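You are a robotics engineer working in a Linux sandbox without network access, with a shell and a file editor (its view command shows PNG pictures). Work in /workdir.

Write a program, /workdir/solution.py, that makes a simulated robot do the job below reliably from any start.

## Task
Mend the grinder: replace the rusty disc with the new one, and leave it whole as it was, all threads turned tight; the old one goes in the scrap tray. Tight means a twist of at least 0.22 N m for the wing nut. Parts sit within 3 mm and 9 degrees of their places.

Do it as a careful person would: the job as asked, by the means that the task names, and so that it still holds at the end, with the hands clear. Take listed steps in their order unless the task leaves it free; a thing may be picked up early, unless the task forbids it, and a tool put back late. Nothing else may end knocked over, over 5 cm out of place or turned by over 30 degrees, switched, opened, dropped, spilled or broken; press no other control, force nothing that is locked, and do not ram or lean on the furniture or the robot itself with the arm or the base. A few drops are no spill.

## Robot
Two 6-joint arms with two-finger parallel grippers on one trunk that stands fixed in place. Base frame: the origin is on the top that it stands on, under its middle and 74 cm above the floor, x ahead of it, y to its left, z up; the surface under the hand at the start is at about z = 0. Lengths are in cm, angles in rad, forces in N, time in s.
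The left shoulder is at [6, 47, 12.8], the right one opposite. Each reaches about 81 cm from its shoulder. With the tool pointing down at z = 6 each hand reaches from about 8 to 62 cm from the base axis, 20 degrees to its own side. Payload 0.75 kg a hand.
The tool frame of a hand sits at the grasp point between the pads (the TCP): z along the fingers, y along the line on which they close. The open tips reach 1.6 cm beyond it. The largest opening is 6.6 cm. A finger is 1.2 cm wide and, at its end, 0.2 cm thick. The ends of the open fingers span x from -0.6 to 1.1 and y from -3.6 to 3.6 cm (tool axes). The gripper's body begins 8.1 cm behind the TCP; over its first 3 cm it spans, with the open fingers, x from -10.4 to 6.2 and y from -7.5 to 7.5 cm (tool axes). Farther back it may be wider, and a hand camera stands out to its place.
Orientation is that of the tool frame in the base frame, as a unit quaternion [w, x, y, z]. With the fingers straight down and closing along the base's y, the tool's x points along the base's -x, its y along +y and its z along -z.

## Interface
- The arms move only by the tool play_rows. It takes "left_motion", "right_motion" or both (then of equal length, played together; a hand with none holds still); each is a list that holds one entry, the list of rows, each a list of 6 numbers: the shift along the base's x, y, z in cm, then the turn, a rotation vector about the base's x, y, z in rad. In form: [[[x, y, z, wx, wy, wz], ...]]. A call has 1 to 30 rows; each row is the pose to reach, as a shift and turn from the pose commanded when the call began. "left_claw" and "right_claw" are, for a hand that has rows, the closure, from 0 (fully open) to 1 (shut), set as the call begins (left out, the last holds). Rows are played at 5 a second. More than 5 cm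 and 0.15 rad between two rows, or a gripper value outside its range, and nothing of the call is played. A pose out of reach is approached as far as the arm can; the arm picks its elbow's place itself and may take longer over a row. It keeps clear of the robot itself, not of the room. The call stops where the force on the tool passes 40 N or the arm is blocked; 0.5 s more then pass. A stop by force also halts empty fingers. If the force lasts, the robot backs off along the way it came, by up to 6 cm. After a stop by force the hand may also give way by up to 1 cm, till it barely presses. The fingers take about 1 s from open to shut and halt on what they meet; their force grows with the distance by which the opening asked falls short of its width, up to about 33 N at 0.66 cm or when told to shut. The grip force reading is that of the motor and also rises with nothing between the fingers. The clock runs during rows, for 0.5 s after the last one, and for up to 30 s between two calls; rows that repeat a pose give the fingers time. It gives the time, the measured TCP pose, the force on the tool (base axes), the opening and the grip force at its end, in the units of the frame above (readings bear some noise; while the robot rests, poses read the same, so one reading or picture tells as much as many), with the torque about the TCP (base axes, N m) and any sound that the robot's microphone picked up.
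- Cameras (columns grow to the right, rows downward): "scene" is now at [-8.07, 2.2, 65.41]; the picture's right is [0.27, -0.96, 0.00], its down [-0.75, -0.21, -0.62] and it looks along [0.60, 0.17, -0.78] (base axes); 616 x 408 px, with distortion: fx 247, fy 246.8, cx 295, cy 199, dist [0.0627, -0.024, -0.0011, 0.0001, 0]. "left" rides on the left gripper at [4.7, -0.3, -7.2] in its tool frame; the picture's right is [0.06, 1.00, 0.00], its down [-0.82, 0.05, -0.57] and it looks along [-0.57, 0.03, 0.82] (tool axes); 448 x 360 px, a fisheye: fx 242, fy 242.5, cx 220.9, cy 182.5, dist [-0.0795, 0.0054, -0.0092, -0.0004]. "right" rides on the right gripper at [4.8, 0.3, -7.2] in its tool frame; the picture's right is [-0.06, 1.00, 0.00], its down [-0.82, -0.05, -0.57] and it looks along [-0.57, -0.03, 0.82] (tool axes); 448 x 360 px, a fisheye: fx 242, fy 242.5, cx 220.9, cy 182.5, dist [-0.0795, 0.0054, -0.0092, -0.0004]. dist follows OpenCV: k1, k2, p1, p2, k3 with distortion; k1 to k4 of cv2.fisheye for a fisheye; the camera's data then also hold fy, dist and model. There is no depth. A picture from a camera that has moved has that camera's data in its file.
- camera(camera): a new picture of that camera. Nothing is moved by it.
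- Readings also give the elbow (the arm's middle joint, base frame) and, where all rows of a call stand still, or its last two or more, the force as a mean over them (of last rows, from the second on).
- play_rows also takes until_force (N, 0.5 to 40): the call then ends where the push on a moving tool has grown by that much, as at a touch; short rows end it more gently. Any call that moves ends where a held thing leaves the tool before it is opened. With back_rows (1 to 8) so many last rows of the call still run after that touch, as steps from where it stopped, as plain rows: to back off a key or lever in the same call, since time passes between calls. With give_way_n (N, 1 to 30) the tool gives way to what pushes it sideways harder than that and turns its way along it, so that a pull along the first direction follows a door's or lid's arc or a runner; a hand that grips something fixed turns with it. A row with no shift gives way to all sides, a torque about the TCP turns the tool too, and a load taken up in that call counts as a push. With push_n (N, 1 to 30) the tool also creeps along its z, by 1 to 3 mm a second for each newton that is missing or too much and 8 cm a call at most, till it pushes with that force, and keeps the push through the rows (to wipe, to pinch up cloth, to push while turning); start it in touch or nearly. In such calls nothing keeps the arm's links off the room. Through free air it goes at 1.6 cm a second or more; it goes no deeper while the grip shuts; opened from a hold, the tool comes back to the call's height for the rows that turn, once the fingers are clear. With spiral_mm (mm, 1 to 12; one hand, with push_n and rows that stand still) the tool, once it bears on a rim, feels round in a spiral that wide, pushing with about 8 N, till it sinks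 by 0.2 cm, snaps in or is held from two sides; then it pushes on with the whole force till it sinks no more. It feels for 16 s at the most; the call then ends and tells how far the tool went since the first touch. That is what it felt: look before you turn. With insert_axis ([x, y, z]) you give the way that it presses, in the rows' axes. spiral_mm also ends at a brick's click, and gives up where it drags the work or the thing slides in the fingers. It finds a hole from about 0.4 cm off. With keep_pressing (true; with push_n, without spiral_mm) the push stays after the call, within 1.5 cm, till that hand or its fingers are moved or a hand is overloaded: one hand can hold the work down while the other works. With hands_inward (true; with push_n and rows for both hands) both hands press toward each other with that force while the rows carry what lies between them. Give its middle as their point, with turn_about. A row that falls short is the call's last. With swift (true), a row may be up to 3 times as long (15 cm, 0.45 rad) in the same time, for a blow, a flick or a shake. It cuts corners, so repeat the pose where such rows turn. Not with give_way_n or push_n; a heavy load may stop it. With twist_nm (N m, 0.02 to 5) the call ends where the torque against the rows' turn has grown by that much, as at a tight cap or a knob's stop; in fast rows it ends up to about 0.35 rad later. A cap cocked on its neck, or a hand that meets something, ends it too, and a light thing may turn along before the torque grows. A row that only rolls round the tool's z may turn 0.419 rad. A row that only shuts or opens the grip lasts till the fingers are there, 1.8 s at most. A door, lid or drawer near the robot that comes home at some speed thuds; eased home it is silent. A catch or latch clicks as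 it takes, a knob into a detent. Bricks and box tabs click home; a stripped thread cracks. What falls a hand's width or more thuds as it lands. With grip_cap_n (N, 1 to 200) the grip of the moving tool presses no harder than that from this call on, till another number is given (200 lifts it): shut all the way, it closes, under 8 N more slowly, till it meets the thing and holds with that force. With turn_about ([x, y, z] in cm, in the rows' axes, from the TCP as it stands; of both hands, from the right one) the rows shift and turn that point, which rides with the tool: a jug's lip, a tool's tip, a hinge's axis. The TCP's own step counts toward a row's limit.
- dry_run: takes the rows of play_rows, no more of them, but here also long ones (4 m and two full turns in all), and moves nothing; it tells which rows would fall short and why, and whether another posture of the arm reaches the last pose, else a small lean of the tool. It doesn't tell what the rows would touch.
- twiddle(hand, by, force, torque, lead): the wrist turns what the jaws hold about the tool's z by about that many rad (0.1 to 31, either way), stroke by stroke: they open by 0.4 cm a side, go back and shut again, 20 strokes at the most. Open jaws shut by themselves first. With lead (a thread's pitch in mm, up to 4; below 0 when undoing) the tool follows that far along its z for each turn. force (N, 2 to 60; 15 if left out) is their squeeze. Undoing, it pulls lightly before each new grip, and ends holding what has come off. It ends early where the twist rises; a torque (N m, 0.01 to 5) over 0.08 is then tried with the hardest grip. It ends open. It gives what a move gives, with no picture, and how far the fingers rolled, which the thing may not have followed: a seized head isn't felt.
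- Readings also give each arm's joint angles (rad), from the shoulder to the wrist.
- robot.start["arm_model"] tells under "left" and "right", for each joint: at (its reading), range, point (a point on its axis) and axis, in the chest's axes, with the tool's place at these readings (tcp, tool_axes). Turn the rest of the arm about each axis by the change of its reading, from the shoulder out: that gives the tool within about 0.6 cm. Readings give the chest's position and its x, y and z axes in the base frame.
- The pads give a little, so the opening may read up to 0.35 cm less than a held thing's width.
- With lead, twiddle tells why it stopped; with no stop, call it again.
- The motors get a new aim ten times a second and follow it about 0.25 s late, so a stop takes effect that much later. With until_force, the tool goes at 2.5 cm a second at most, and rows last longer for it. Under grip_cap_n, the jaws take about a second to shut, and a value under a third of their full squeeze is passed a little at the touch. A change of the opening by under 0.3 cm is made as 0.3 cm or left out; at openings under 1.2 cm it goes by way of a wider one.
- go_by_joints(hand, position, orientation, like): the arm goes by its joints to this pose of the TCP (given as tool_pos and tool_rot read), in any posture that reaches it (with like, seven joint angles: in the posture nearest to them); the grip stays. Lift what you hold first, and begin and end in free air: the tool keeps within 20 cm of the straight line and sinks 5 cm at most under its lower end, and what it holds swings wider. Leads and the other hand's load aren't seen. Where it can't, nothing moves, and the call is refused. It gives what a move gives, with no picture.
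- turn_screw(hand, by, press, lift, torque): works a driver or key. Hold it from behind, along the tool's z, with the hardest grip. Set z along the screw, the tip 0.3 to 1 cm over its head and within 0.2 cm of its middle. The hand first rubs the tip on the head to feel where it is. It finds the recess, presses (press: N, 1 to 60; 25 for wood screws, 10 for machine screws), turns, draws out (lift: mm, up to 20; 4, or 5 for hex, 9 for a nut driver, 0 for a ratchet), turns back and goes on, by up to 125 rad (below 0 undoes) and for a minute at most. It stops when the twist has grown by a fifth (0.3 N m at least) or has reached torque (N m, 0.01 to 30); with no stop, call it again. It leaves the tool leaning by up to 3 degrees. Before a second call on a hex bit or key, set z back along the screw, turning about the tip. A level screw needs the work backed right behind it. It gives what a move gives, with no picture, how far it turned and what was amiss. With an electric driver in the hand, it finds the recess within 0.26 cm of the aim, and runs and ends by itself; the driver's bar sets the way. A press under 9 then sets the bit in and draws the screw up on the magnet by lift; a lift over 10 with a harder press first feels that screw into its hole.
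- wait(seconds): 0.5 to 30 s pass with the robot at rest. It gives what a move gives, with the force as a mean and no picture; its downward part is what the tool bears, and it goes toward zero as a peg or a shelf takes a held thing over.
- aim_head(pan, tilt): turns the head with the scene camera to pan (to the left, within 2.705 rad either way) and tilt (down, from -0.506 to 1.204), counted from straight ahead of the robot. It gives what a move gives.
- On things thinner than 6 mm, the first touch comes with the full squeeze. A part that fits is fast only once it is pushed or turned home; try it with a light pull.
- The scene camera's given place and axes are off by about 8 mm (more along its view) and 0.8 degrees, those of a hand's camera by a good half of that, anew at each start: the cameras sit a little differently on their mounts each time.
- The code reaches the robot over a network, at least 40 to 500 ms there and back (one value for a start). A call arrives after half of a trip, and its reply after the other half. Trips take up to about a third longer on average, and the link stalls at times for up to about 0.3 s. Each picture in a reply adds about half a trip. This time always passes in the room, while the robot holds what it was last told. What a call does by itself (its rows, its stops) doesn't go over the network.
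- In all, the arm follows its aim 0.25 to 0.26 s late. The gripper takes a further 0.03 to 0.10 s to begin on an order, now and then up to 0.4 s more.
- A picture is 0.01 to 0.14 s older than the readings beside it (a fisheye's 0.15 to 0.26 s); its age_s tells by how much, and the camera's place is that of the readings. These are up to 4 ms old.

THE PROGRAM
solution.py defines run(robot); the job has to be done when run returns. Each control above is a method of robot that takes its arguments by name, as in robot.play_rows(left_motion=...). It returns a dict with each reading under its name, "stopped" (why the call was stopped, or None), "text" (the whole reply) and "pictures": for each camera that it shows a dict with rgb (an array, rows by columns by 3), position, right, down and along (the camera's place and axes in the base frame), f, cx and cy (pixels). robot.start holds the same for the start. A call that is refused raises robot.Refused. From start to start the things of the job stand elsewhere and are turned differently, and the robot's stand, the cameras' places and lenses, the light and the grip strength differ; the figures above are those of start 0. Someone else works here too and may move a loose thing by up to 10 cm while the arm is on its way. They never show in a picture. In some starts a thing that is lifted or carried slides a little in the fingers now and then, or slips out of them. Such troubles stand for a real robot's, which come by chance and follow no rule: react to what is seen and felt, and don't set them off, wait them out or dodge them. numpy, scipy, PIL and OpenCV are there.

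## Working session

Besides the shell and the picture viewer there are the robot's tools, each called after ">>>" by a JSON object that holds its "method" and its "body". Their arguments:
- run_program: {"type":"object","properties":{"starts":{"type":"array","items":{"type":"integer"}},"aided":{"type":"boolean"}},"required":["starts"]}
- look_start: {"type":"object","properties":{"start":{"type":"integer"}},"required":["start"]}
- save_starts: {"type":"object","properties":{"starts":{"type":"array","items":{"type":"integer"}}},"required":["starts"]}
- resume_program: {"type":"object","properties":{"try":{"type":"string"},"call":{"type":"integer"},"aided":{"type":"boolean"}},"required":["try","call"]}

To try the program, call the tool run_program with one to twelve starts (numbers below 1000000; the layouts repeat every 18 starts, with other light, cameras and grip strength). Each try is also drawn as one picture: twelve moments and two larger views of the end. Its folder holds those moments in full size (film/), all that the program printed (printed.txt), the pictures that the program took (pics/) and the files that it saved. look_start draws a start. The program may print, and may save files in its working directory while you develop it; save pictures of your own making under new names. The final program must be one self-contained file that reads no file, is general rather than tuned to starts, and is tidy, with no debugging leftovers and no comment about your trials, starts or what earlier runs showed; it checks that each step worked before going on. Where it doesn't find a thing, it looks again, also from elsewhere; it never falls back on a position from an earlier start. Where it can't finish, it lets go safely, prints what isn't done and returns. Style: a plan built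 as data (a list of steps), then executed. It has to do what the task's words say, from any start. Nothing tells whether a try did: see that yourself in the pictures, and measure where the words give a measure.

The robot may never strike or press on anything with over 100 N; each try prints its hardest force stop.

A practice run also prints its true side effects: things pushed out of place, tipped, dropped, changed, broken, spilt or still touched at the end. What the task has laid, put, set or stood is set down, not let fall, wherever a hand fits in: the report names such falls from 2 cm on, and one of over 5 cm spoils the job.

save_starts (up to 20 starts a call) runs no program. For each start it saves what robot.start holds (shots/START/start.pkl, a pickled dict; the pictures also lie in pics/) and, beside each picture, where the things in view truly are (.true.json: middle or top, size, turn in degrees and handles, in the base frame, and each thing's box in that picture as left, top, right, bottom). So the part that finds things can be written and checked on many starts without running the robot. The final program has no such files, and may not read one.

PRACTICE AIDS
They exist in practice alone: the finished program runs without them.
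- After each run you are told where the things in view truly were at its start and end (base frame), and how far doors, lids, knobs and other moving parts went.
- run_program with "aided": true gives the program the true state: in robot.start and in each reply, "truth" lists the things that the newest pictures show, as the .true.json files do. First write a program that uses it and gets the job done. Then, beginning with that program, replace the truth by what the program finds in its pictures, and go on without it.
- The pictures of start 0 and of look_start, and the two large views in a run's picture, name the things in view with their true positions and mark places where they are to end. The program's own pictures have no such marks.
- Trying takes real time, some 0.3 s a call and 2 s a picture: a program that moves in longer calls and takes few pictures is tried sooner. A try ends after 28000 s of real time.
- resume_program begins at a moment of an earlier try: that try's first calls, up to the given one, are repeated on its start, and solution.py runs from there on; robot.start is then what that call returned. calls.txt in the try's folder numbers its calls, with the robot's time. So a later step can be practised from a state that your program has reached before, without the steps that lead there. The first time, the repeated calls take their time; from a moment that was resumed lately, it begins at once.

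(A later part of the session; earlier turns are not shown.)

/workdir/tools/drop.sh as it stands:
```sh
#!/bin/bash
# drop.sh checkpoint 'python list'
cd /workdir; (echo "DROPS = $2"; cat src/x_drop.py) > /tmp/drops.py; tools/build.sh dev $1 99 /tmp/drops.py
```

```bash
cd /workdir && sed -n 1,75p runs/052_start82/log.txt | cut -c1-250
```

```text
>>> scrap rusty disc
> pick_up rusty disc
> find rusty disc 
> examine rusty disc  
> travel  
#405 t792 play l n6 [-0.46 -0.21 1.39 0.00 -0.01 -0.00]  -> [26.16 28.28 10.91] lean 4.0 hd -19 F [0.00 -0.20 -0.20] Tz -0.01 op 4.51 gf 0.2  
!!! scrap rusty disc: the left arm did not get where it was sent
    truth [('rusty disc', [32.0, 34.0, 1.4], 11.0, 0)]
> recover 
#406 t794 play l n11 [-0.13 0.26 3.98 -0.00 0.00 -0.01]  -> [26.15 28.62 14.98] lean 4.1 hd -19 F [-0.20 0.20 -0.40] Tz 0.01 op 4.51 gf 0.1  
#407 t795 play l n1 [0.00 0.00 0.00 0.00 0.00 0.00] {'grip_cap_n': 200, 'left_claw': 0.24} -> [26.15 28.62 14.98] lean 4.1 hd -19 F [-0.09 0.38 -0.58] Tz 0.03 op 5.0 gf 0.0  
> pick_up rusty disc
> find rusty disc 
> examine rusty disc  
> travel  
#408 t799 play l n17 [-1.08 0.66 -6.67 0.05 0.12 1.13]  -> [24.97 29.31 8.36] lean 0.5 hd 46 F [-0.70 0.00 -1.30] Tz -0.01 op 5.0 gf 0.0  
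#409 camera left
   best(F0 at [25.01 29.29 0.40]) DISC score 0.22 n 590 strain 1.9 step [0.20 0.34 -0.08 -3.18 -7.31 19.21] sd [0.01 0.02 0.05 0.52 0.68 0.18] [24.65 29.45 0.32] lean 8.0 hd 115
   fit DISC score 0.23 n 590 strain 3.5 step [0.03 -0.07 -0.21 -3.01 -11.93 1.15] sd [0.01 0.02 0.05 0.53 0.60 0.17] [24.70 29.51 0.19] lean 12.4 hd 116
   best(F0 at [31.12 34.26 0.00]) DISC score 0.49 n 470 strain 2.1 step [0.65 0.29 0.21 0.10 -0.89 45.70] sd [0.03 0.02 0.04 0.38 0.33 0.35] [31.81 34.11 0.21] lean 0.9 hd 10
   fit DISC score 0.49 n 469 strain 0.3 step [0.01 0.00 0.20 -0.26 -0.97 -0.19] sd [0.03 0.02 0.04 0.38 0.34 0.34] [31.82 34.12 0.20] lean 1.0 hd 10
> choose_grip  rusty disc 
#410 t802 play l n1 [0.00 0.00 0.00 0.00 0.00 0.00] {'grip_cap_n': 200, 'left_claw': 0.32} -> [25.03 29.37 8.37] lean 0.4 hd 46 F [0.30 -0.44 -0.21] Tz 0.03 op 4.51 gf 0.0  
> travel  
#411 t806 play l n15 [7.27 4.92 0.13 0.02 -0.08 -0.62]  -> [32.12 34.12 8.39] lean 1.0 hd 10 F [-1.00 0.10 0.40] Tz -0.06 op 4.51 gf 0.1  
#412 t808 play l n7 [0.02 0.07 -2.54 0.00 -0.00 0.00]  -> [32.12 34.12 5.87] lean 1.1 hd 10 F [0.80 -0.40 -1.20] Tz 0.0 op 4.51 gf 0.1  
#413 camera left
   fit DISC score 0.39 n 699 strain 3.4 step [-0.10 -0.04 0.14 0.49 0.39 1.32] sd [0.01 0.01 0.01 0.22 0.21 0.16] [31.73 34.07 0.32] lean 0.6 hd 11
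#414 t811 play l n8 [-0.04 -0.06 -1.68 0.01 0.01 0.02] {'until_force': 20} -> [31.96 34.10 4.07] lean 0.7 hd 11 F [-0.40 -0.10 -1.40] Tz 0.0 op 4.51 gf 0.0  
#415 camera left
   fit DISC score 0.37 n 769 strain 2.1 step [0.02 0.03 -0.01 -0.15 0.06 0.44] sd [0.01 0.00 0.01 0.19 0.17 0.12] [31.82 34.11 0.28] lean 0.5 hd 11
#416 t813 play l n7 [0.10 0.06 -1.17 0.00 0.00 0.01] {'until_force': 20} -> [32.01 34.11 2.91] lean 0.6 hd 11 F [1.70 0.40 0.50] Tz -0.04 op 4.51 gf 0.0  
> take  rusty disc  
#417 t814 play l n1 [0.00 0.00 0.00 0.00 0.00 0.00] {'grip_cap_n': 30, 'left_claw': 1.0} -> [32.01 34.11 2.92] lean 0.6 hd 11 F [0.26 0.02 -0.46] Tz 0.03 op 2.74 gf 33.1  
#418 t818 play l n15 [-0.11 -0.08 4.08 -0.00 0.00 -0.01] {'until_force': 18} -> [31.95 34.08 6.91] lean 0.5 hd 11 F [0.60 -0.60 -4.20] Tz 0.01 op 2.74 gf 32.8  
< take None [([32.0, 33.9, 5.4], 11.0, 0)] [([20.0, 1.0, 8.6], -90.0, 0)]
> find scrap tray 
#419 camera scene
   fit joined score 0.67 n 468 strain 1.8 step [0.79 -1.02 0.61 0.16 -0.28 -0.19] sd [0.08 0.05 0.13 0.24 0.26 0.21] [23.30 0.09 0.54] lean 0.3 hd -0
> examine scrap tray  
> travel  
#420 t820 play l n7 [-4.63 0.88 0.82 0.00 0.01 -0.20]  -> [27.41 35.04 8.01] lean 0.4 hd -0 F [1.00 -0.10 -2.50] Tz 0.01 op 2.74 gf 32.9  
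#421 camera left
   fit DISC score 0.38 n 712 strain 0.1 step [-0.00 0.01 -0.02 -0.24 0.09 0.22] sd [0.00 0.00 0.01 0.19 0.18 0.15] [27.15 35.05 5.37] lean 0.6 hd 0
   fit DISC score 0.38 n 712 strain 0.0 step [-0.00 0.01 -0.02 -0.25 0.14 0.22] sd [0.00 0.00 0.01 0.19 0.18 0.15] [27.15 35.05 5.37] lean 0.6 hd 0
   best(F0 at [27.46 35.07 0.00]) TRAY score 0.86 n 244 strain 12.5 step [1.85 -0.15 -0.53 0.25 -0.02 60.08] sd [0.02 0.01 0.03 0.17 0.50 0.12] [29.31 35.22 -0.53] lean 0.2 hd 70
   fit TRAY score 0.86 n 244 strain 1.8 step [0.00 -0.00 -0.53 0.17 -0.12 0.01] sd [0.02 0.01 0.03 0.17 0.50 0.12] [29.31 35.22 -0.53] lean 0.2 hd 70
> set_down rusty disc 
> travel  
#422 t824 play l n6 [2.11 0.15 0.06 0.01 -0.01 0.00]  -> [29.57 35.17 7.98] lean 0.3 hd 0 F [0.80 -1.00 -1.70] Tz 0.01 op 2.74 gf 32.4  
#423 t826 play l n7 [0.05 0.06 -2.95 0.00 -0.00 0.00]  -> [29.55 35.20 5.00] lean 0.2 hd -0 F [-0.40 -0.10 -2.80] Tz -0.02 op 2.74 gf 33.0  
#424 camera left
   fit DISC score 0.40 n 689 strain 17.5 step [-0.00 -0.01 -0.50 0.29 0.62 2.17] sd [0.01 0.00 0.01 0.20 0.18 0.16] [29.31 35.21 1.85] lean 0.7 hd 2
#425 t828 play l n18 [0.07 0.06 -3.52 0.00 -0.00 0.00] {'until_force': 5} -> [29.52 35.17 3.46] lean 0.2 hd -0 F [-0.10 0.50 -0.90] Tz 0.0 op 2.74 gf 33.5 stopped in row 8 (left hand): the force on the tool changed by as much as was asked; the comman
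> let_go rusty disc
#426 t830 play l n5 [0.23 -0.16 0.44 -0.01 -0.01 -0.00]  -> [29.31 35.26 3.54] lean 0.8 hd 0 F [0.13 -0.05 -4.86] Tz 0.02 op 2.74 gf 32.8  
#427 t831 play l n1 [0.00 0.00 0.00 0.00 0.00 0.00] {'grip_cap_n': 200, 'left_claw': 0.41} -> [29.35 35.19 3.60] lean 0.7 hd 0 F [0.11 0.31 -3.65] Tz 0.02 op 3.92 gf 0.1  
#428 t833 play l n9 [-0.26 -0.06 3.56 0.00 0.01 0.00]  -> [29.26 35.12 7.45] lean 0.6 hd 0 F [0.50 -0.20 -1.40] Tz -0.02 op 3.92 gf 0.0  
#429 camera left
< let_go  [([29.3, 35.2, 1.4], 2.0, 0)] [([20.0, 1.0, 8.6], -90.0, 0)]
   fit DISC score 0.39 n 632 strain 0.3 step [-0.25 0.10 -0.06 0.41 -0.26 1.05] sd [0.01 0.01 0.02 0.28 0.27 0.22] [29.02 35.28 0.34] lean 0.5 hd 3
=== checkpoint after step 7 call 429
>>> fit new disc
> pick_up new disc
> find new disc 
#430 camera scene
   fit joined score 0.67 n 464 strain 1.9 step [0.80 -1.01 0.59 0.17 -0.35 -0.15] sd [0.08 0.05 0.13 0.24 0.26 0.22] [23.31 0.10 0.53] lean 0.3 hd -0
> examine new disc  
> travel  
#431 t837 play l n12 [-0.22 -0.05 15.56 -0.01 0.00 -0.02]  -> [29.48 34.92 23.09] lean 0.5 hd 0 F [1.80 -0.80 1.30] Tz 0.01 op 3.92 gf 0.0  
#432 t839 play l n9 [-8.55 0.92 2.69 -0.01 0.01 -0.01]  -> [21.02 36.13 25.89] lean 0.2 hd 0 F [-0.30 -0.80 -1.00] Tz 0.02 op 3.92 gf 0.1  
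> travel  
#433 t842 play r n11 [9.67 7.90 -2.69 0.01 -0.00 0.00]  -> [30.56 -28.20 22.92] lean 0.2 hd 0 F [-1.30 -1.40 0.10] Tz -0.02 op 3.81 gf 0.1  
#434 t845 play r n11 [0.24 0.23 -15.01 0.00 0.00 0.01]  -> [30.60 -28.22 7.99] lean 0.3 hd -0 F [-1.70 -0.30 -0.60] Tz -0.01 op 3.81 gf 0.1  
#435 camera right
```

```bash
cd /workdir && n=$(grep -n "> screw_on left" runs/052_start82/log.txt | head -1 | cut -d: -f1); awk -v n=$n 'NR>=n && NR<n+125' runs/052_start82/log.txt | cut -c1-230
```

```text
>>> screw_on left nut
> screw_on left nut
> start_thread left nut
> pick_up left nut
> find left nut 
> examine left nut  
> travel  
#528 t1032 play l n6 [-0.00 0.08 2.32 -0.00 -0.00 -0.00]  -> [22.37 0.86 23.12] lean 1.3 hd -90 F [-0.70 0.90 -0.80] Tz 0.0 op 3.96 gf 0.1  
#529 t1037 play l n21 [-4.66 16.24 -0.89 0.05 0.12 1.58]  -> [17.90 17.28 22.98] lean 0.1 hd -0 F [-0.20 -0.20 -0.40] Tz 0.01 op 3.96 gf 0.2  
#530 t1040 play l n11 [0.20 -0.19 -14.96 0.00 -0.01 0.02]  -> [17.98 17.31 7.94] lean 0.2 hd -0 F [0.20 -0.40 -2.40] Tz 0.03 op 3.96 gf 0.0  
#531 camera left
   best(F0 at [17.90 17.27 0.00]) NUT score 0.62 n 246 strain 24.5 step [2.64 1.11 0.04 -0.78 -1.25 54.29] sd [0.03 0.03 0.11 0.84 0.59 0.51] [17.89 14.41 0.04] lean 1.4 hd -58
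   fit NUT score 0.62 n 244 strain 1.8 step [-0.00 -0.00 0.06 -1.26 -0.81 0.01] sd [0.03 0.03 0.11 0.84 0.60 0.51] [17.89 14.41 0.06] lean 1.5 hd -58
> choose_grip  left nut 
#532 t1042 play l n1 [0.00 0.00 0.00 0.00 0.00 0.00] {'grip_cap_n': 200, 'left_claw': 0.21} -> [18.01 17.29 7.94] lean 0.4 hd -0 F [0.51 -0.48 -0.91] Tz 0.02 op 5.14 gf 0.0  
> travel  
#533 t1046 play l n12 [-0.17 0.21 15.02 -0.00 0.00 -0.02]  -> [17.97 17.17 23.13] lean 0.5 hd -0 F [0.50 -1.00 -0.10] Tz -0.01 op 5.14 gf 0.0  
#534 t1050 play l n17 [-0.12 -1.28 -0.06 -0.04 -0.08 -1.59]  -> [17.77 16.19 23.00] lean 0.2 hd -91 F [-1.30 2.40 -2.80] Tz 0.0 op 5.14 gf 0.0  
#535 t1056 play l n30 [-0.10 -1.22 0.10 -0.06 -0.15 -2.56]  -> [17.75 14.63 22.97] lean 0.1 hd 122 F [2.10 -4.00 2.50] Tz -0.09 op 5.14 gf 0.1  
#536 t1059 play l n12 [0.28 -0.18 -17.55 0.00 -0.01 0.02]  -> [17.70 14.83 5.40] lean 0.1 hd 121 F [-0.80 0.70 -0.90] Tz 0.03 op 5.14 gf 0.1  
#537 camera left
   fit NUT score 0.64 n 316 strain 0.4 step [0.05 0.01 -0.02 0.04 0.58 -0.02] sd [0.02 0.01 0.05 0.70 0.46 0.38] [17.94 14.38 0.01] lean 0.6 hd -58
#538 t1062 play l n8 [0.09 -0.12 -1.84 0.00 -0.00 0.00] {'until_force': 20} -> [17.79 14.64 3.57] lean 0.1 hd 122 F [-0.50 -0.90 -1.50] Tz 0.02 op 5.14 gf 0.2  
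#539 camera left
   fit NUT score 0.60 n 368 strain 0.2 step [-0.00 0.00 -0.00 0.25 0.28 0.09] sd [0.02 0.01 0.03 0.55 0.38 0.35] [17.93 14.40 -0.01] lean 0.3 hd -58
#540 t1064 play l n7 [0.02 0.01 -1.19 -0.00 -0.00 0.00] {'until_force': 20} -> [17.85 14.76 2.39] lean 0.2 hd 122 F [0.10 -1.30 0.00] Tz 0.01 op 5.14 gf 0.0  
#541 t1066 play l n5 [-0.02 -0.02 -0.01 -0.00 0.00 -0.00] {'until_force': 20} -> [17.77 14.73 2.39] lean 0.2 hd 122 F [0.80 -1.90 -0.50] Tz -0.02 op 5.14 gf 0.2  
> take  left nut  
#542 t1067 play l n1 [0.00 0.00 0.00 0.00 0.00 0.00] {'grip_cap_n': 30, 'left_claw': 1.0} -> [17.80 14.69 2.39] lean 0.1 hd 122 F [0.45 -0.87 -0.08] Tz 0.02 op 3.44 gf 33.2  
#543 t1069 play l n7 [-0.00 0.04 0.99 -0.00 -0.00 -0.00] {'until_force': 18} -> [17.78 14.63 3.46] lean 0.3 hd 122 F [1.30 -1.50 -0.70] Tz -0.01 op 3.44 gf 32.9  
< take None [([18.2, 14.3, 2.1], 32.0, 0), ([15.4, -18.5, 1.0], -22.0, 0)] [([20.0, 1.0, 8.6], -90.0, 0)]
> free_spot  left nut
#544 camera scene
   fit joined score 0.65 n 623 strain 3.2 step [0.91 -0.96 0.45 0.33 -0.83 -0.27] sd [0.07 0.05 0.13 0.22 0.24 0.20] [23.41 0.11 0.38] lean 0.8 hd -0
< free_spot [10.00 14.00 0.00] lean 0.0 hd -0 [([18.2, 14.3, 2.1], 32.0, 0), ([15.4, -18.5, 1.0], -22.0, 0)] [([20.0, 1.0, 8.6], -90.0, 0)]
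> set_down left nut 
> travel  
#545 t1073 play l n13 [-0.32 0.18 19.58 -0.01 0.01 -0.03]  -> [17.64 14.69 23.18] lean 0.4 hd 122 F [0.40 -1.90 1.20] Tz 0.01 op 3.44 gf 33.3  
#546 t1077 play l n19 [-3.25 -0.03 0.04 0.04 0.11 1.70]  -> [14.77 14.35 22.94] lean 0.3 hd -141 F [2.50 -4.70 1.80] Tz 0.0 op 3.44 gf 33.0  
#547 t1084 play l n30 [-4.24 -0.58 -0.26 0.09 0.15 2.45]  -> [10.44 13.98 22.87] lean 0.2 hd 0 F [-0.30 0.60 -0.60] Tz -0.01 op 3.44 gf 33.1  
#548 t1087 play l n13 [0.19 -0.23 -18.49 -0.00 -0.01 0.03]  -> [10.33 14.04 4.33] lean 0.4 hd -0 F [0.10 -1.50 -0.50] Tz 0.01 op 3.44 gf 33.0  
#549 camera left
   fit NUT score 0.61 n 385 strain 1.3 step [-0.03 0.06 0.02 1.62 0.40 -0.89] sd [0.02 0.01 0.03 0.54 0.38 0.40] [10.05 14.01 1.94] lean 1.5 hd 179
#550 t1090 play l n18 [0.08 0.01 -3.54 0.00 -0.00 0.00] {'until_force': 5} -> [10.30 14.14 2.39] lean 0.2 hd -0 F [-0.70 0.30 -0.70] Tz -0.04 op 3.44 gf 33.1 stopped in row 10 (left hand): the force on the tool changed by as much 
> let_go left nut
#551 t1092 play l n5 [0.00 -0.20 0.54 -0.01 -0.00 -0.00]  -> [10.24 14.41 2.48] lean 1.0 hd -0 F [0.12 -0.87 -2.75] Tz 0.0 op 3.44 gf 32.9  
#552 t1093 play l n1 [0.00 0.00 0.00 0.00 0.00 0.00] {'grip_cap_n': 200, 'left_claw': 0.3} -> [10.19 14.36 2.47] lean 0.8 hd -0 F [0.30 -2.04 -1.85] Tz -0.02 op 4.62 gf 0.0  
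#553 t1095 play l n8 [-0.17 0.18 3.59 0.01 0.00 -0.00]  -> [10.14 14.41 6.37] lean 1.0 hd -0 F [-1.30 0.00 -1.50] Tz -0.02 op 4.62 gf 0.0  
#554 camera left
< let_go  [([10.3, 14.4, 1.0], -90.0, 0), ([15.4, -18.5, 1.0], -22.0, 0)] [([20.0, 1.0, 8.6], -90.0, 0)]
   fit NUT score 0.64 n 293 strain 1.9 step [0.11 -0.33 0.12 -1.00 0.92 1.47] sd [0.02 0.02 0.06 0.69 0.51 0.43] [9.91 14.47 0.12] lean 1.4 hd -180
> pick_up left nut
> find left nut 
> examine left nut  
> travel  
#555 t1097 play l n6 [-0.26 0.10 1.64 -0.02 -0.00 0.00]  -> [9.97 14.43 8.15] lean 0.2 hd -0 F [-1.20 1.90 -0.80] Tz -0.02 op 4.62 gf 0.1  
#556 camera left
   best(F0 at [9.91 14.47 0.00]) NUT score 0.65 n 253 strain 0.3 step [-0.01 0.00 0.08 -0.38 0.47 -0.01] sd [0.03 0.02 0.09 0.79 0.58 0.49] [9.92 14.47 0.08] lean 0.6 hd -180
   fit NUT score 0.64 n 256 strain 0.2 step [-0.01 -0.00 0.06 -0.22 0.46 -0.08] sd [0.03 0.02 0.09 0.81 0.59 0.49] [9.92 14.47 0.06] lean 0.5 hd -180
> choose_grip  left nut 
#557 t1100 play l n1 [0.00 0.00 0.00 0.00 0.00 0.00] {'grip_cap_n': 200, 'left_claw': 0.24} -> [9.98 14.41 8.16] lean 0.4 hd -0 F [-0.22 0.20 0.02] Tz -0.04 op 5.03 gf 0.2  
> travel  
#558 t1104 play l n21 [0.01 -0.08 -3.09 -0.04 -0.08 -1.56]  -> [9.83 14.43 4.92] lean 0.5 hd -90 F [0.90 -0.10 -0.90] Tz -0.03 op 5.03 gf 0.0  
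#559 camera left
   fit NUT score 0.64 n 294 strain 0.6 step [-0.01 -0.01 -0.07 -0.74 -0.33 -0.19] sd [0.01 0.03 0.06 0.56 0.44 0.27] [9.93 14.48 -0.02] lean 0.9 hd -180
#560 t1107 play l n8 [0.08 0.04 -1.89 0.00 -0.00 0.00] {'until_force': 20} -> [9.92 14.46 3.00] lean 0.5 hd -90 F [0.20 0.70 -0.40] Tz -0.04 op 5.03 gf 0.0  
#561 camera left
   fit NUT score 0.61 n 353 strain 0.2 step [-0.01 -0.00 0.03 -0.10 -0.06 -0.12] sd [0.01 0.03 0.04 0.42 0.34 0.21] [9.94 14.48 0.03] lean 0.6 hd 180
#562 t1110 play l n7 [0.03 -0.04 -1.12 0.00 -0.00 -0.00] {'until_force': 20} -> [10.02 14.40 1.88] lean 0.7 hd -90 F [0.00 -0.10 0.50] Tz -0.03 op 5.03 gf 0.1  
> take  left nut  
#563 t1111 play l n1 [0.00 0.00 0.00 0.00 0.00 0.00] {'grip_cap_n': 30, 'left_claw': 1.0} -> [9.97 14.36 1.88] lean 0.6 hd -90 F [-0.35 -0.27 -0.33] Tz 0.0 op 1.29 gf 33.0  
#564 t1114 play l n10 [-0.02 0.00 2.05 -0.00 0.00 -0.00] {'until_force': 18} -> [10.02 14.27 4.09] lean 0.5 hd -90 F [0.70 -1.00 -0.80] Tz -0.03 op 1.29 gf 32.7  
< take None [([10.3, 14.3, 3.2], -90.0, 0), ([15.4, -18.5, 1.0], -22.0, 0)] [([20.0, 1.0, 8.6], -90.0, 0)]
> bring_over left nut  
> travel  
#565 t1117 play l n13 [-0.17 0.19 18.99 -0.01 0.00 -0.02]  -> [9.88 14.16 22.99] lean 0.5 hd -90 F [-0.30 -0.60 -0.50] Tz 0.02 op 1.29 gf 33.1  
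#566 t1118 play l n5 [1.72 -1.19 -0.09 0.02 0.02 0.44]  -> [11.63 13.39 22.97] lean 0.3 hd -65 F [-0.60 3.80 -1.80] Tz 0.0 op 1.29 gf 32.9  
#567 t1125 play l n30 [11.05 -5.69 0.57 0.08 0.15 2.81]  -> [22.57 7.32 23.04] lean 0.3 hd 97 F [0.70 -1.40 0.70] Tz 0.02 op 1.29 gf 33.1  
#568 t1127 play l n6 [-0.03 -0.01 -1.52 -0.00 -0.00 0.00]  -> [22.54 7.40 21.52] lean 0.2 hd 97 F [1.50 -2.30 0.80] Tz 0.05 op 1.29 gf 33.2  
#569 camera left
   fit NUT score 0.61 n 330 strain 2.2 step [-0.01 0.09 -0.11 1.50 0.43 -0.56] sd [0.01 0.03 0.04 0.38 0.36 0.18] [22.54 7.39 19.54] lean 1.4 hd 7
   fit joined score 0.58 n 633 strain 3.1 step [0.11 -0.01 0.02 0.15 -0.45 -0.06] sd [0.01 0.02 0.02 0.08 0.05 0.08] [22.61 1.05 -0.04] lean 0.4 hd 0
#570 t1129 play l n7 [-0.02 -0.15 -1.35 -0.02 -0.02 0.00]  -> [22.52 7.21 20.20] lean 1.8 hd 98 F [1.80 -3.50 0.30] Tz 0.0 op 1.29 gf 32.6  
#571 camera left
   fit NUT score 0.62 n 333 strain 0.1 step [0.00 -0.03 0.03 -0.12 -0.12 -0.04] sd [0.01 0.03 0.04 0.41 0.37 0.19] [22.55 7.13 18.26] lean 0.4 hd 7
   fit joined score 0.57 n 668 strain 0.4 step [0.00 0.01 0.02 0.01 -0.08 -0.04] sd [0.01 0.02 0.02 0.07 0.05 0.07] [22.48 1.04 -0.05] lean 0.0 hd 0
#572 t1131 play l n6 [-0.01 0.04 -0.65 -0.00 0.00 -0.00]  -> [22.41 7.26 19.52] lean 1.6 hd 97 F [1.60 -4.00 1.20] Tz 0.01 op 1.29 gf 32.9  
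#573 t1133 play l n5 [0.01 0.01 -0.01 0.00 -0.00 -0.00]  -> [22.53 7.33 19.50] lean 1.6 hd 97 F [1.10 -2.10 0.80] Tz 0.0 op 1.29 gf 32.9  
#574 t1134 play l n5 [-0.01 -0.00 0.00 -0.00 0.00 0.00]  -> [22.53 7.34 19.49] lean 1.5 hd 97 F [0.30 -0.60 0.70] Tz -0.05 op 1.29 gf 32.8  
#575 t1136 play l n5 [-0.04 -0.01 -0.01 0.00 -0.00 0.00]  -> [22.46 7.30 19.50] lean 1.5 hd 97 F [0.40 -0.60 0.00] Tz -0.01 op 1.29 gf 33.3  
#576 t1139 play l n11 [0.02 -0.02 -1.20 -0.00 -0.00 0.00]  -> [22.40 7.32 19.00] lean 2.5 hd 97 F [-1.00 2.20 5.30] Tz 0.02 op 1.29 gf 33.3  
#577 camera left
   fit NUT score 0.59 n 332 strain 0.1 step [0.01 0.02 -0.02 0.21 -0.28 0.15] sd [0.01 0.03 0.05 0.40 0.37 0.20] [22.44 7.23 17.04] lean 1.0 hd 7
   fit joined score 0.59 n 667 strain 0.5 step [0.01 0.02 0.01 0.01 0.02 0.12] sd [0.01 0.02 0.02 0.07 0.05 0.06] [22.48 1.04 -0.05] lean 0.1 hd 0
< bring_over None [([22.7, 7.1, 18.2], 97.0, 2), ([15.4, -18.5, 1.0], -22.0, 0)] [([20.0, 1.0, 8.6], -90.0, 0)]
#578 t1141 play l n5 [-0.06 0.04 0.47 -0.01 -0.01 -0.00]  -> [22.41 7.31 19.01] lean 2.5 hd 97 F [-0.23 0.73 2.32] Tz 0.02 op 1.29 gf 33.3  
#579 t1145 play l n20 [-0.00 -0.00 0.00 0.00 0.06 0.57] {'twist_nm': 0.2} -> [22.42 7.39 18.93] lean 2.8 hd 131 F [0.30 -2.00 1.80] Tz 0.0 op 1.29 gf 33.3  
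#580 t1147 play l n5 [0.02 0.09 0.68 -0.00 -0.00 0.01]  -> [22.40 7.54 19.01] lean 2.2 hd 130 F [-0.53 0.77 -2.65] Tz 0.03 op 1.29 gf 33.0  
!!! screw_on left nut: the left nut did not take the thread
    truth [('wing nut', [22.7, 7.3, 18.2], 130.0, 2), ('wing nut', [15.4, -18.5, 1.0], -22.0, 0)]
> recover 
#581 t1148 play l n1 [0.00 0.00 0.00 0.00 0.00 0.00] {'grip_cap_n': 30, 'left_claw': 1.0} -> [22.40 7.53 19.03] lean 2.4 hd 130 F [-0.51 1.06 -2.34] Tz -0.04 op 1.29 gf 33.3  
#582 t1150 play l n11 [-0.11 0.36 3.55 0.01 0.00 -0.01]  -> [22.41 7.62 22.88] lean 2.3 hd 130 F [1.70 -3.80 2.10] Tz -0.03 op 1.29 gf 32.8  
> screw_on left nut
> start_thread left nut
> bring_over left nut  
> travel  
#583 t1152 play l n3 [0.03 -0.14 -1.04 0.02 0.03 0.20]  -> [22.32 7.68 22.54] lean 1.9 hd 141 F [1.00 -0.20 1.60] Tz 0.0 op 1.29 gf 32.8  
#584 t1158 play l n30 [0.03 -0.17 -0.65 0.06 0.24 2.95]  -> [22.43 7.51 21.63] lean 1.2 hd -49 F [1.80 -2.40 1.80] Tz -0.01 op 1.29 gf 33.2  
#585 t1165 play l n30 [0.06 -0.11 0.24 0.04 0.21 2.55]  -> [22.42 7.38 21.28] lean 1.1 hd 98 F [-0.30 0.90 -2.70] Tz 0.03 op 1.29 gf 33.0  
#586 camera left
   fit NUT score 0.61 n 332 strain 0.1 step [-0.01 0.01 -0.02 -0.07 0.21 -0.02] sd [0.01 0.03 0.04 0.38 0.36 0.18] [22.41 7.35 19.31] lean 0.7 hd 7
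   fit joined score 0.57 n 654 strain 0.6 step [0.03 -0.02 0.02 0.02 -0.13 0.01] sd [0.01 0.02 0.02 0.08 0.05 0.07] [22.50 1.01 -0.04] lean 0.1 hd 0
#587 t1167 play l n7 [0.03 -0.12 -1.22 -0.00 -0.01 0.00]  -> [22.51 7.25 20.23] lean 1.4 hd 98 F [0.60 -0.70 -1.20] Tz 0.0 op 1.29 gf 32.7  
#588 camera left
   fit NUT score 0.59 n 332 strain 0.0 step [0.01 0.00 -0.00 0.05 -0.15 0.10] sd [0.01 0.03 0.04 0.41 0.37 0.19] [22.53 7.20 18.25] lean 0.2 hd 7
   fit joined score 0.58 n 664 strain 0.3 step [0.00 0.03 0.01 0.05 0.03 -0.01] sd [0.01 0.02 0.02 0.07 0.05 0.07] [22.46 1.03 -0.05] lean 0.1 hd 0
#589 t1169 play l n6 [-0.01 0.01 -0.64 -0.00 0.00 0.00]  -> [22.49 7.33 19.50] lean 1.4 hd 98 F [0.60 1.10 -1.60] Tz -0.01 op 1.29 gf 32.7  
#590 t1171 play l n5 [0.00 -0.03 0.03 -0.00 -0.00 0.00]  -> [22.49 7.29 19.57] lean 1.4 hd 98 F [-0.50 -0.60 -1.40] Tz 0.0 op 1.29 gf 33.1  
#591 t1174 play l n11 [0.01 -0.03 -1.21 -0.00 -0.00 0.00]  -> [22.55 7.42 18.72] lean 2.0 hd 98 F [-0.30 0.30 5.90] Tz 0.0 op 1.29 gf 32.9  
#592 camera left
   fit NUT score 0.64 n 330 strain 0.4 step [0.00 0.02 -0.02 0.91 0.06 -0.30] sd [0.01 0.03 0.05 0.41 0.36 0.18] [22.57 7.38 16.72] lean 0.5 hd 7
   fit joined score 0.57 n 681 strain 0.5 step [0.03 0.03 0.02 -0.03 -0.05 -0.02] sd [0.01 0.02 0.02 0.06 0.04 0.06] [22.50 1.04 -0.04] lean 0.0 hd 0
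< bring_over None [([22.8, 7.2, 17.9], 97.0, 0), ([15.4, -18.5, 1.0], -22.0, 0)] [([20.0, 1.0, 8.6], -90.0, 0)]
#593 t1176 play l n5 [0.09 0.17 0.13 -0.00 -0.00 0.00]  -> [22.54 7.40 18.72] lean 2.0 hd 98 F [1.25 -1.56 4.80] Tz -0.01 op 1.29 gf 32.5  
```

```bash
cd /workdir && tools/drop.sh 042_start56/cp_182.pkl '[("left nut",(17,12.4,2.3),-1.29,0,0),("left nut",(15,11,4),-1.29,0,0.0),("right nut",(16.5,-10.5,2.4),1.3,0,0),("right nut",(14,-9,5),1.0,0.0,0.9),("left nut",(13,10,5),-0.5,0,1.0)]'
```

```text
(no output)
```

>>> {"method": "resume_program", "body": {"try": "042_start56", "call": 182, "aided": true}}

```text
start 56: the program ran to its end; ended at 1545 s after 393 calls; force stops 0; side effects: mill nut0 is still touched; picture: runs/053_start56/film.png
truly, at the start (base frame, cm): new disc middle [28.3, -20.7, 1.9], turned 169.0 degrees; brass collar middle [22.8, 1.0, 14.7], turned -90.0 degrees; red yoke middle [22.8, 1.0, 16.8], turned -90.0 degrees; wing nut middle [22.8, 7.2, 17.3], turned -90.0 degrees; wing nut middle [22.8, -5.2, 17.3], turned -90.0 degrees; rusty disc middle [22.8, 1.0, 13.2], turned -90.0 degrees; mill scrap top [36.0, 30.2, 0.4], turned -55.0 degrees; masa grinder middle [20.0, 1.0, 8.6], turned -90.0 degrees; spares board middle [34.8, -21.2, 0.5], turned -104.0 degrees; scrap tray middle [36.0, 30.2, 1.1], turned -55.0 degrees; masa grinder leaflet middle [59.6, 41.3, 13.3], turned -90.0 degrees
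truly, at the end (base frame, cm): new disc middle [28.3, -20.7, 1.9], turned 169.0 degrees; brass collar middle [22.8, 1.0, 14.7], turned -90.0 degrees; red yoke middle [22.9, 0.9, 16.8], turned -90.0 degrees; wing nut middle [20.9, 17.4, 22.0], turned 180.0 degrees; wing nut middle [19.9, -17.3, 1.0], turned 0.0 degrees; rusty disc middle [22.8, 1.0, 13.2], turned -90.0 degrees; mill scrap top [36.0, 30.2, 0.4], turned -55.0 degrees; masa grinder middle [20.0, 1.0, 8.6], turned -90.0 degrees; scrap tray middle [36.0, 30.2, 1.1], turned -55.0 degrees; spares board middle [34.8, -21.2, 0.5], turned -104.0 degrees; pink t-shirt middle [58.6, -37.6, 3.3], its own corners (two of the hem, then the upper outer ends) [[49.3, -39.8, 0.6], [57.9, -41.7, 0.2], [66.4, -44.7, 0.2], [54.7, -28.3, 0.1]], the middle of its top edge [67.5, -34.1, 1.5], 22% lying open
fetch_part left nut: the jaws could not get round the left nut where it lay
fetch_part left nut: the jaws could not get round the left nut where it lay
fetch_part left nut: the jaws could not get round the left nut where it lay
fetch_part left nut: the jaws could not get round the left nut where it lay
fetch_part left nut: the jaws could not get round the left nut where it lay
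RESULT 304 left nut [([16.8, 11.9, 1.0], -75.0, 0)] -> True [([8.7, 13.3, 1.0], 179.0, 0)] 330
RESULT 376 left nut [([14.8, 11.0, 1.0], 105.0, 0)] -> True [([20.8, 17.4, 1.0], -180.0, 0)] 123
RESULT 443 right nut [([16.6, -10.2, 1.0], 75.0, 0)] -> True [([22.9, -15.4, 1.0], 0.0, 0)] 119
fetch_part right nut: the jaws could not get round the right nut where it lay
fetch_part right nut: the right nut does not lie as it was put
RESULT 563 right nut [([14.8, -9.8, 0.6], 54.0, 114)] -> True [([19.9, -17.3, 1.0], 0.0, 0)] 311
setup left nut the left hand cannot reach [13. 10. 23.]
```

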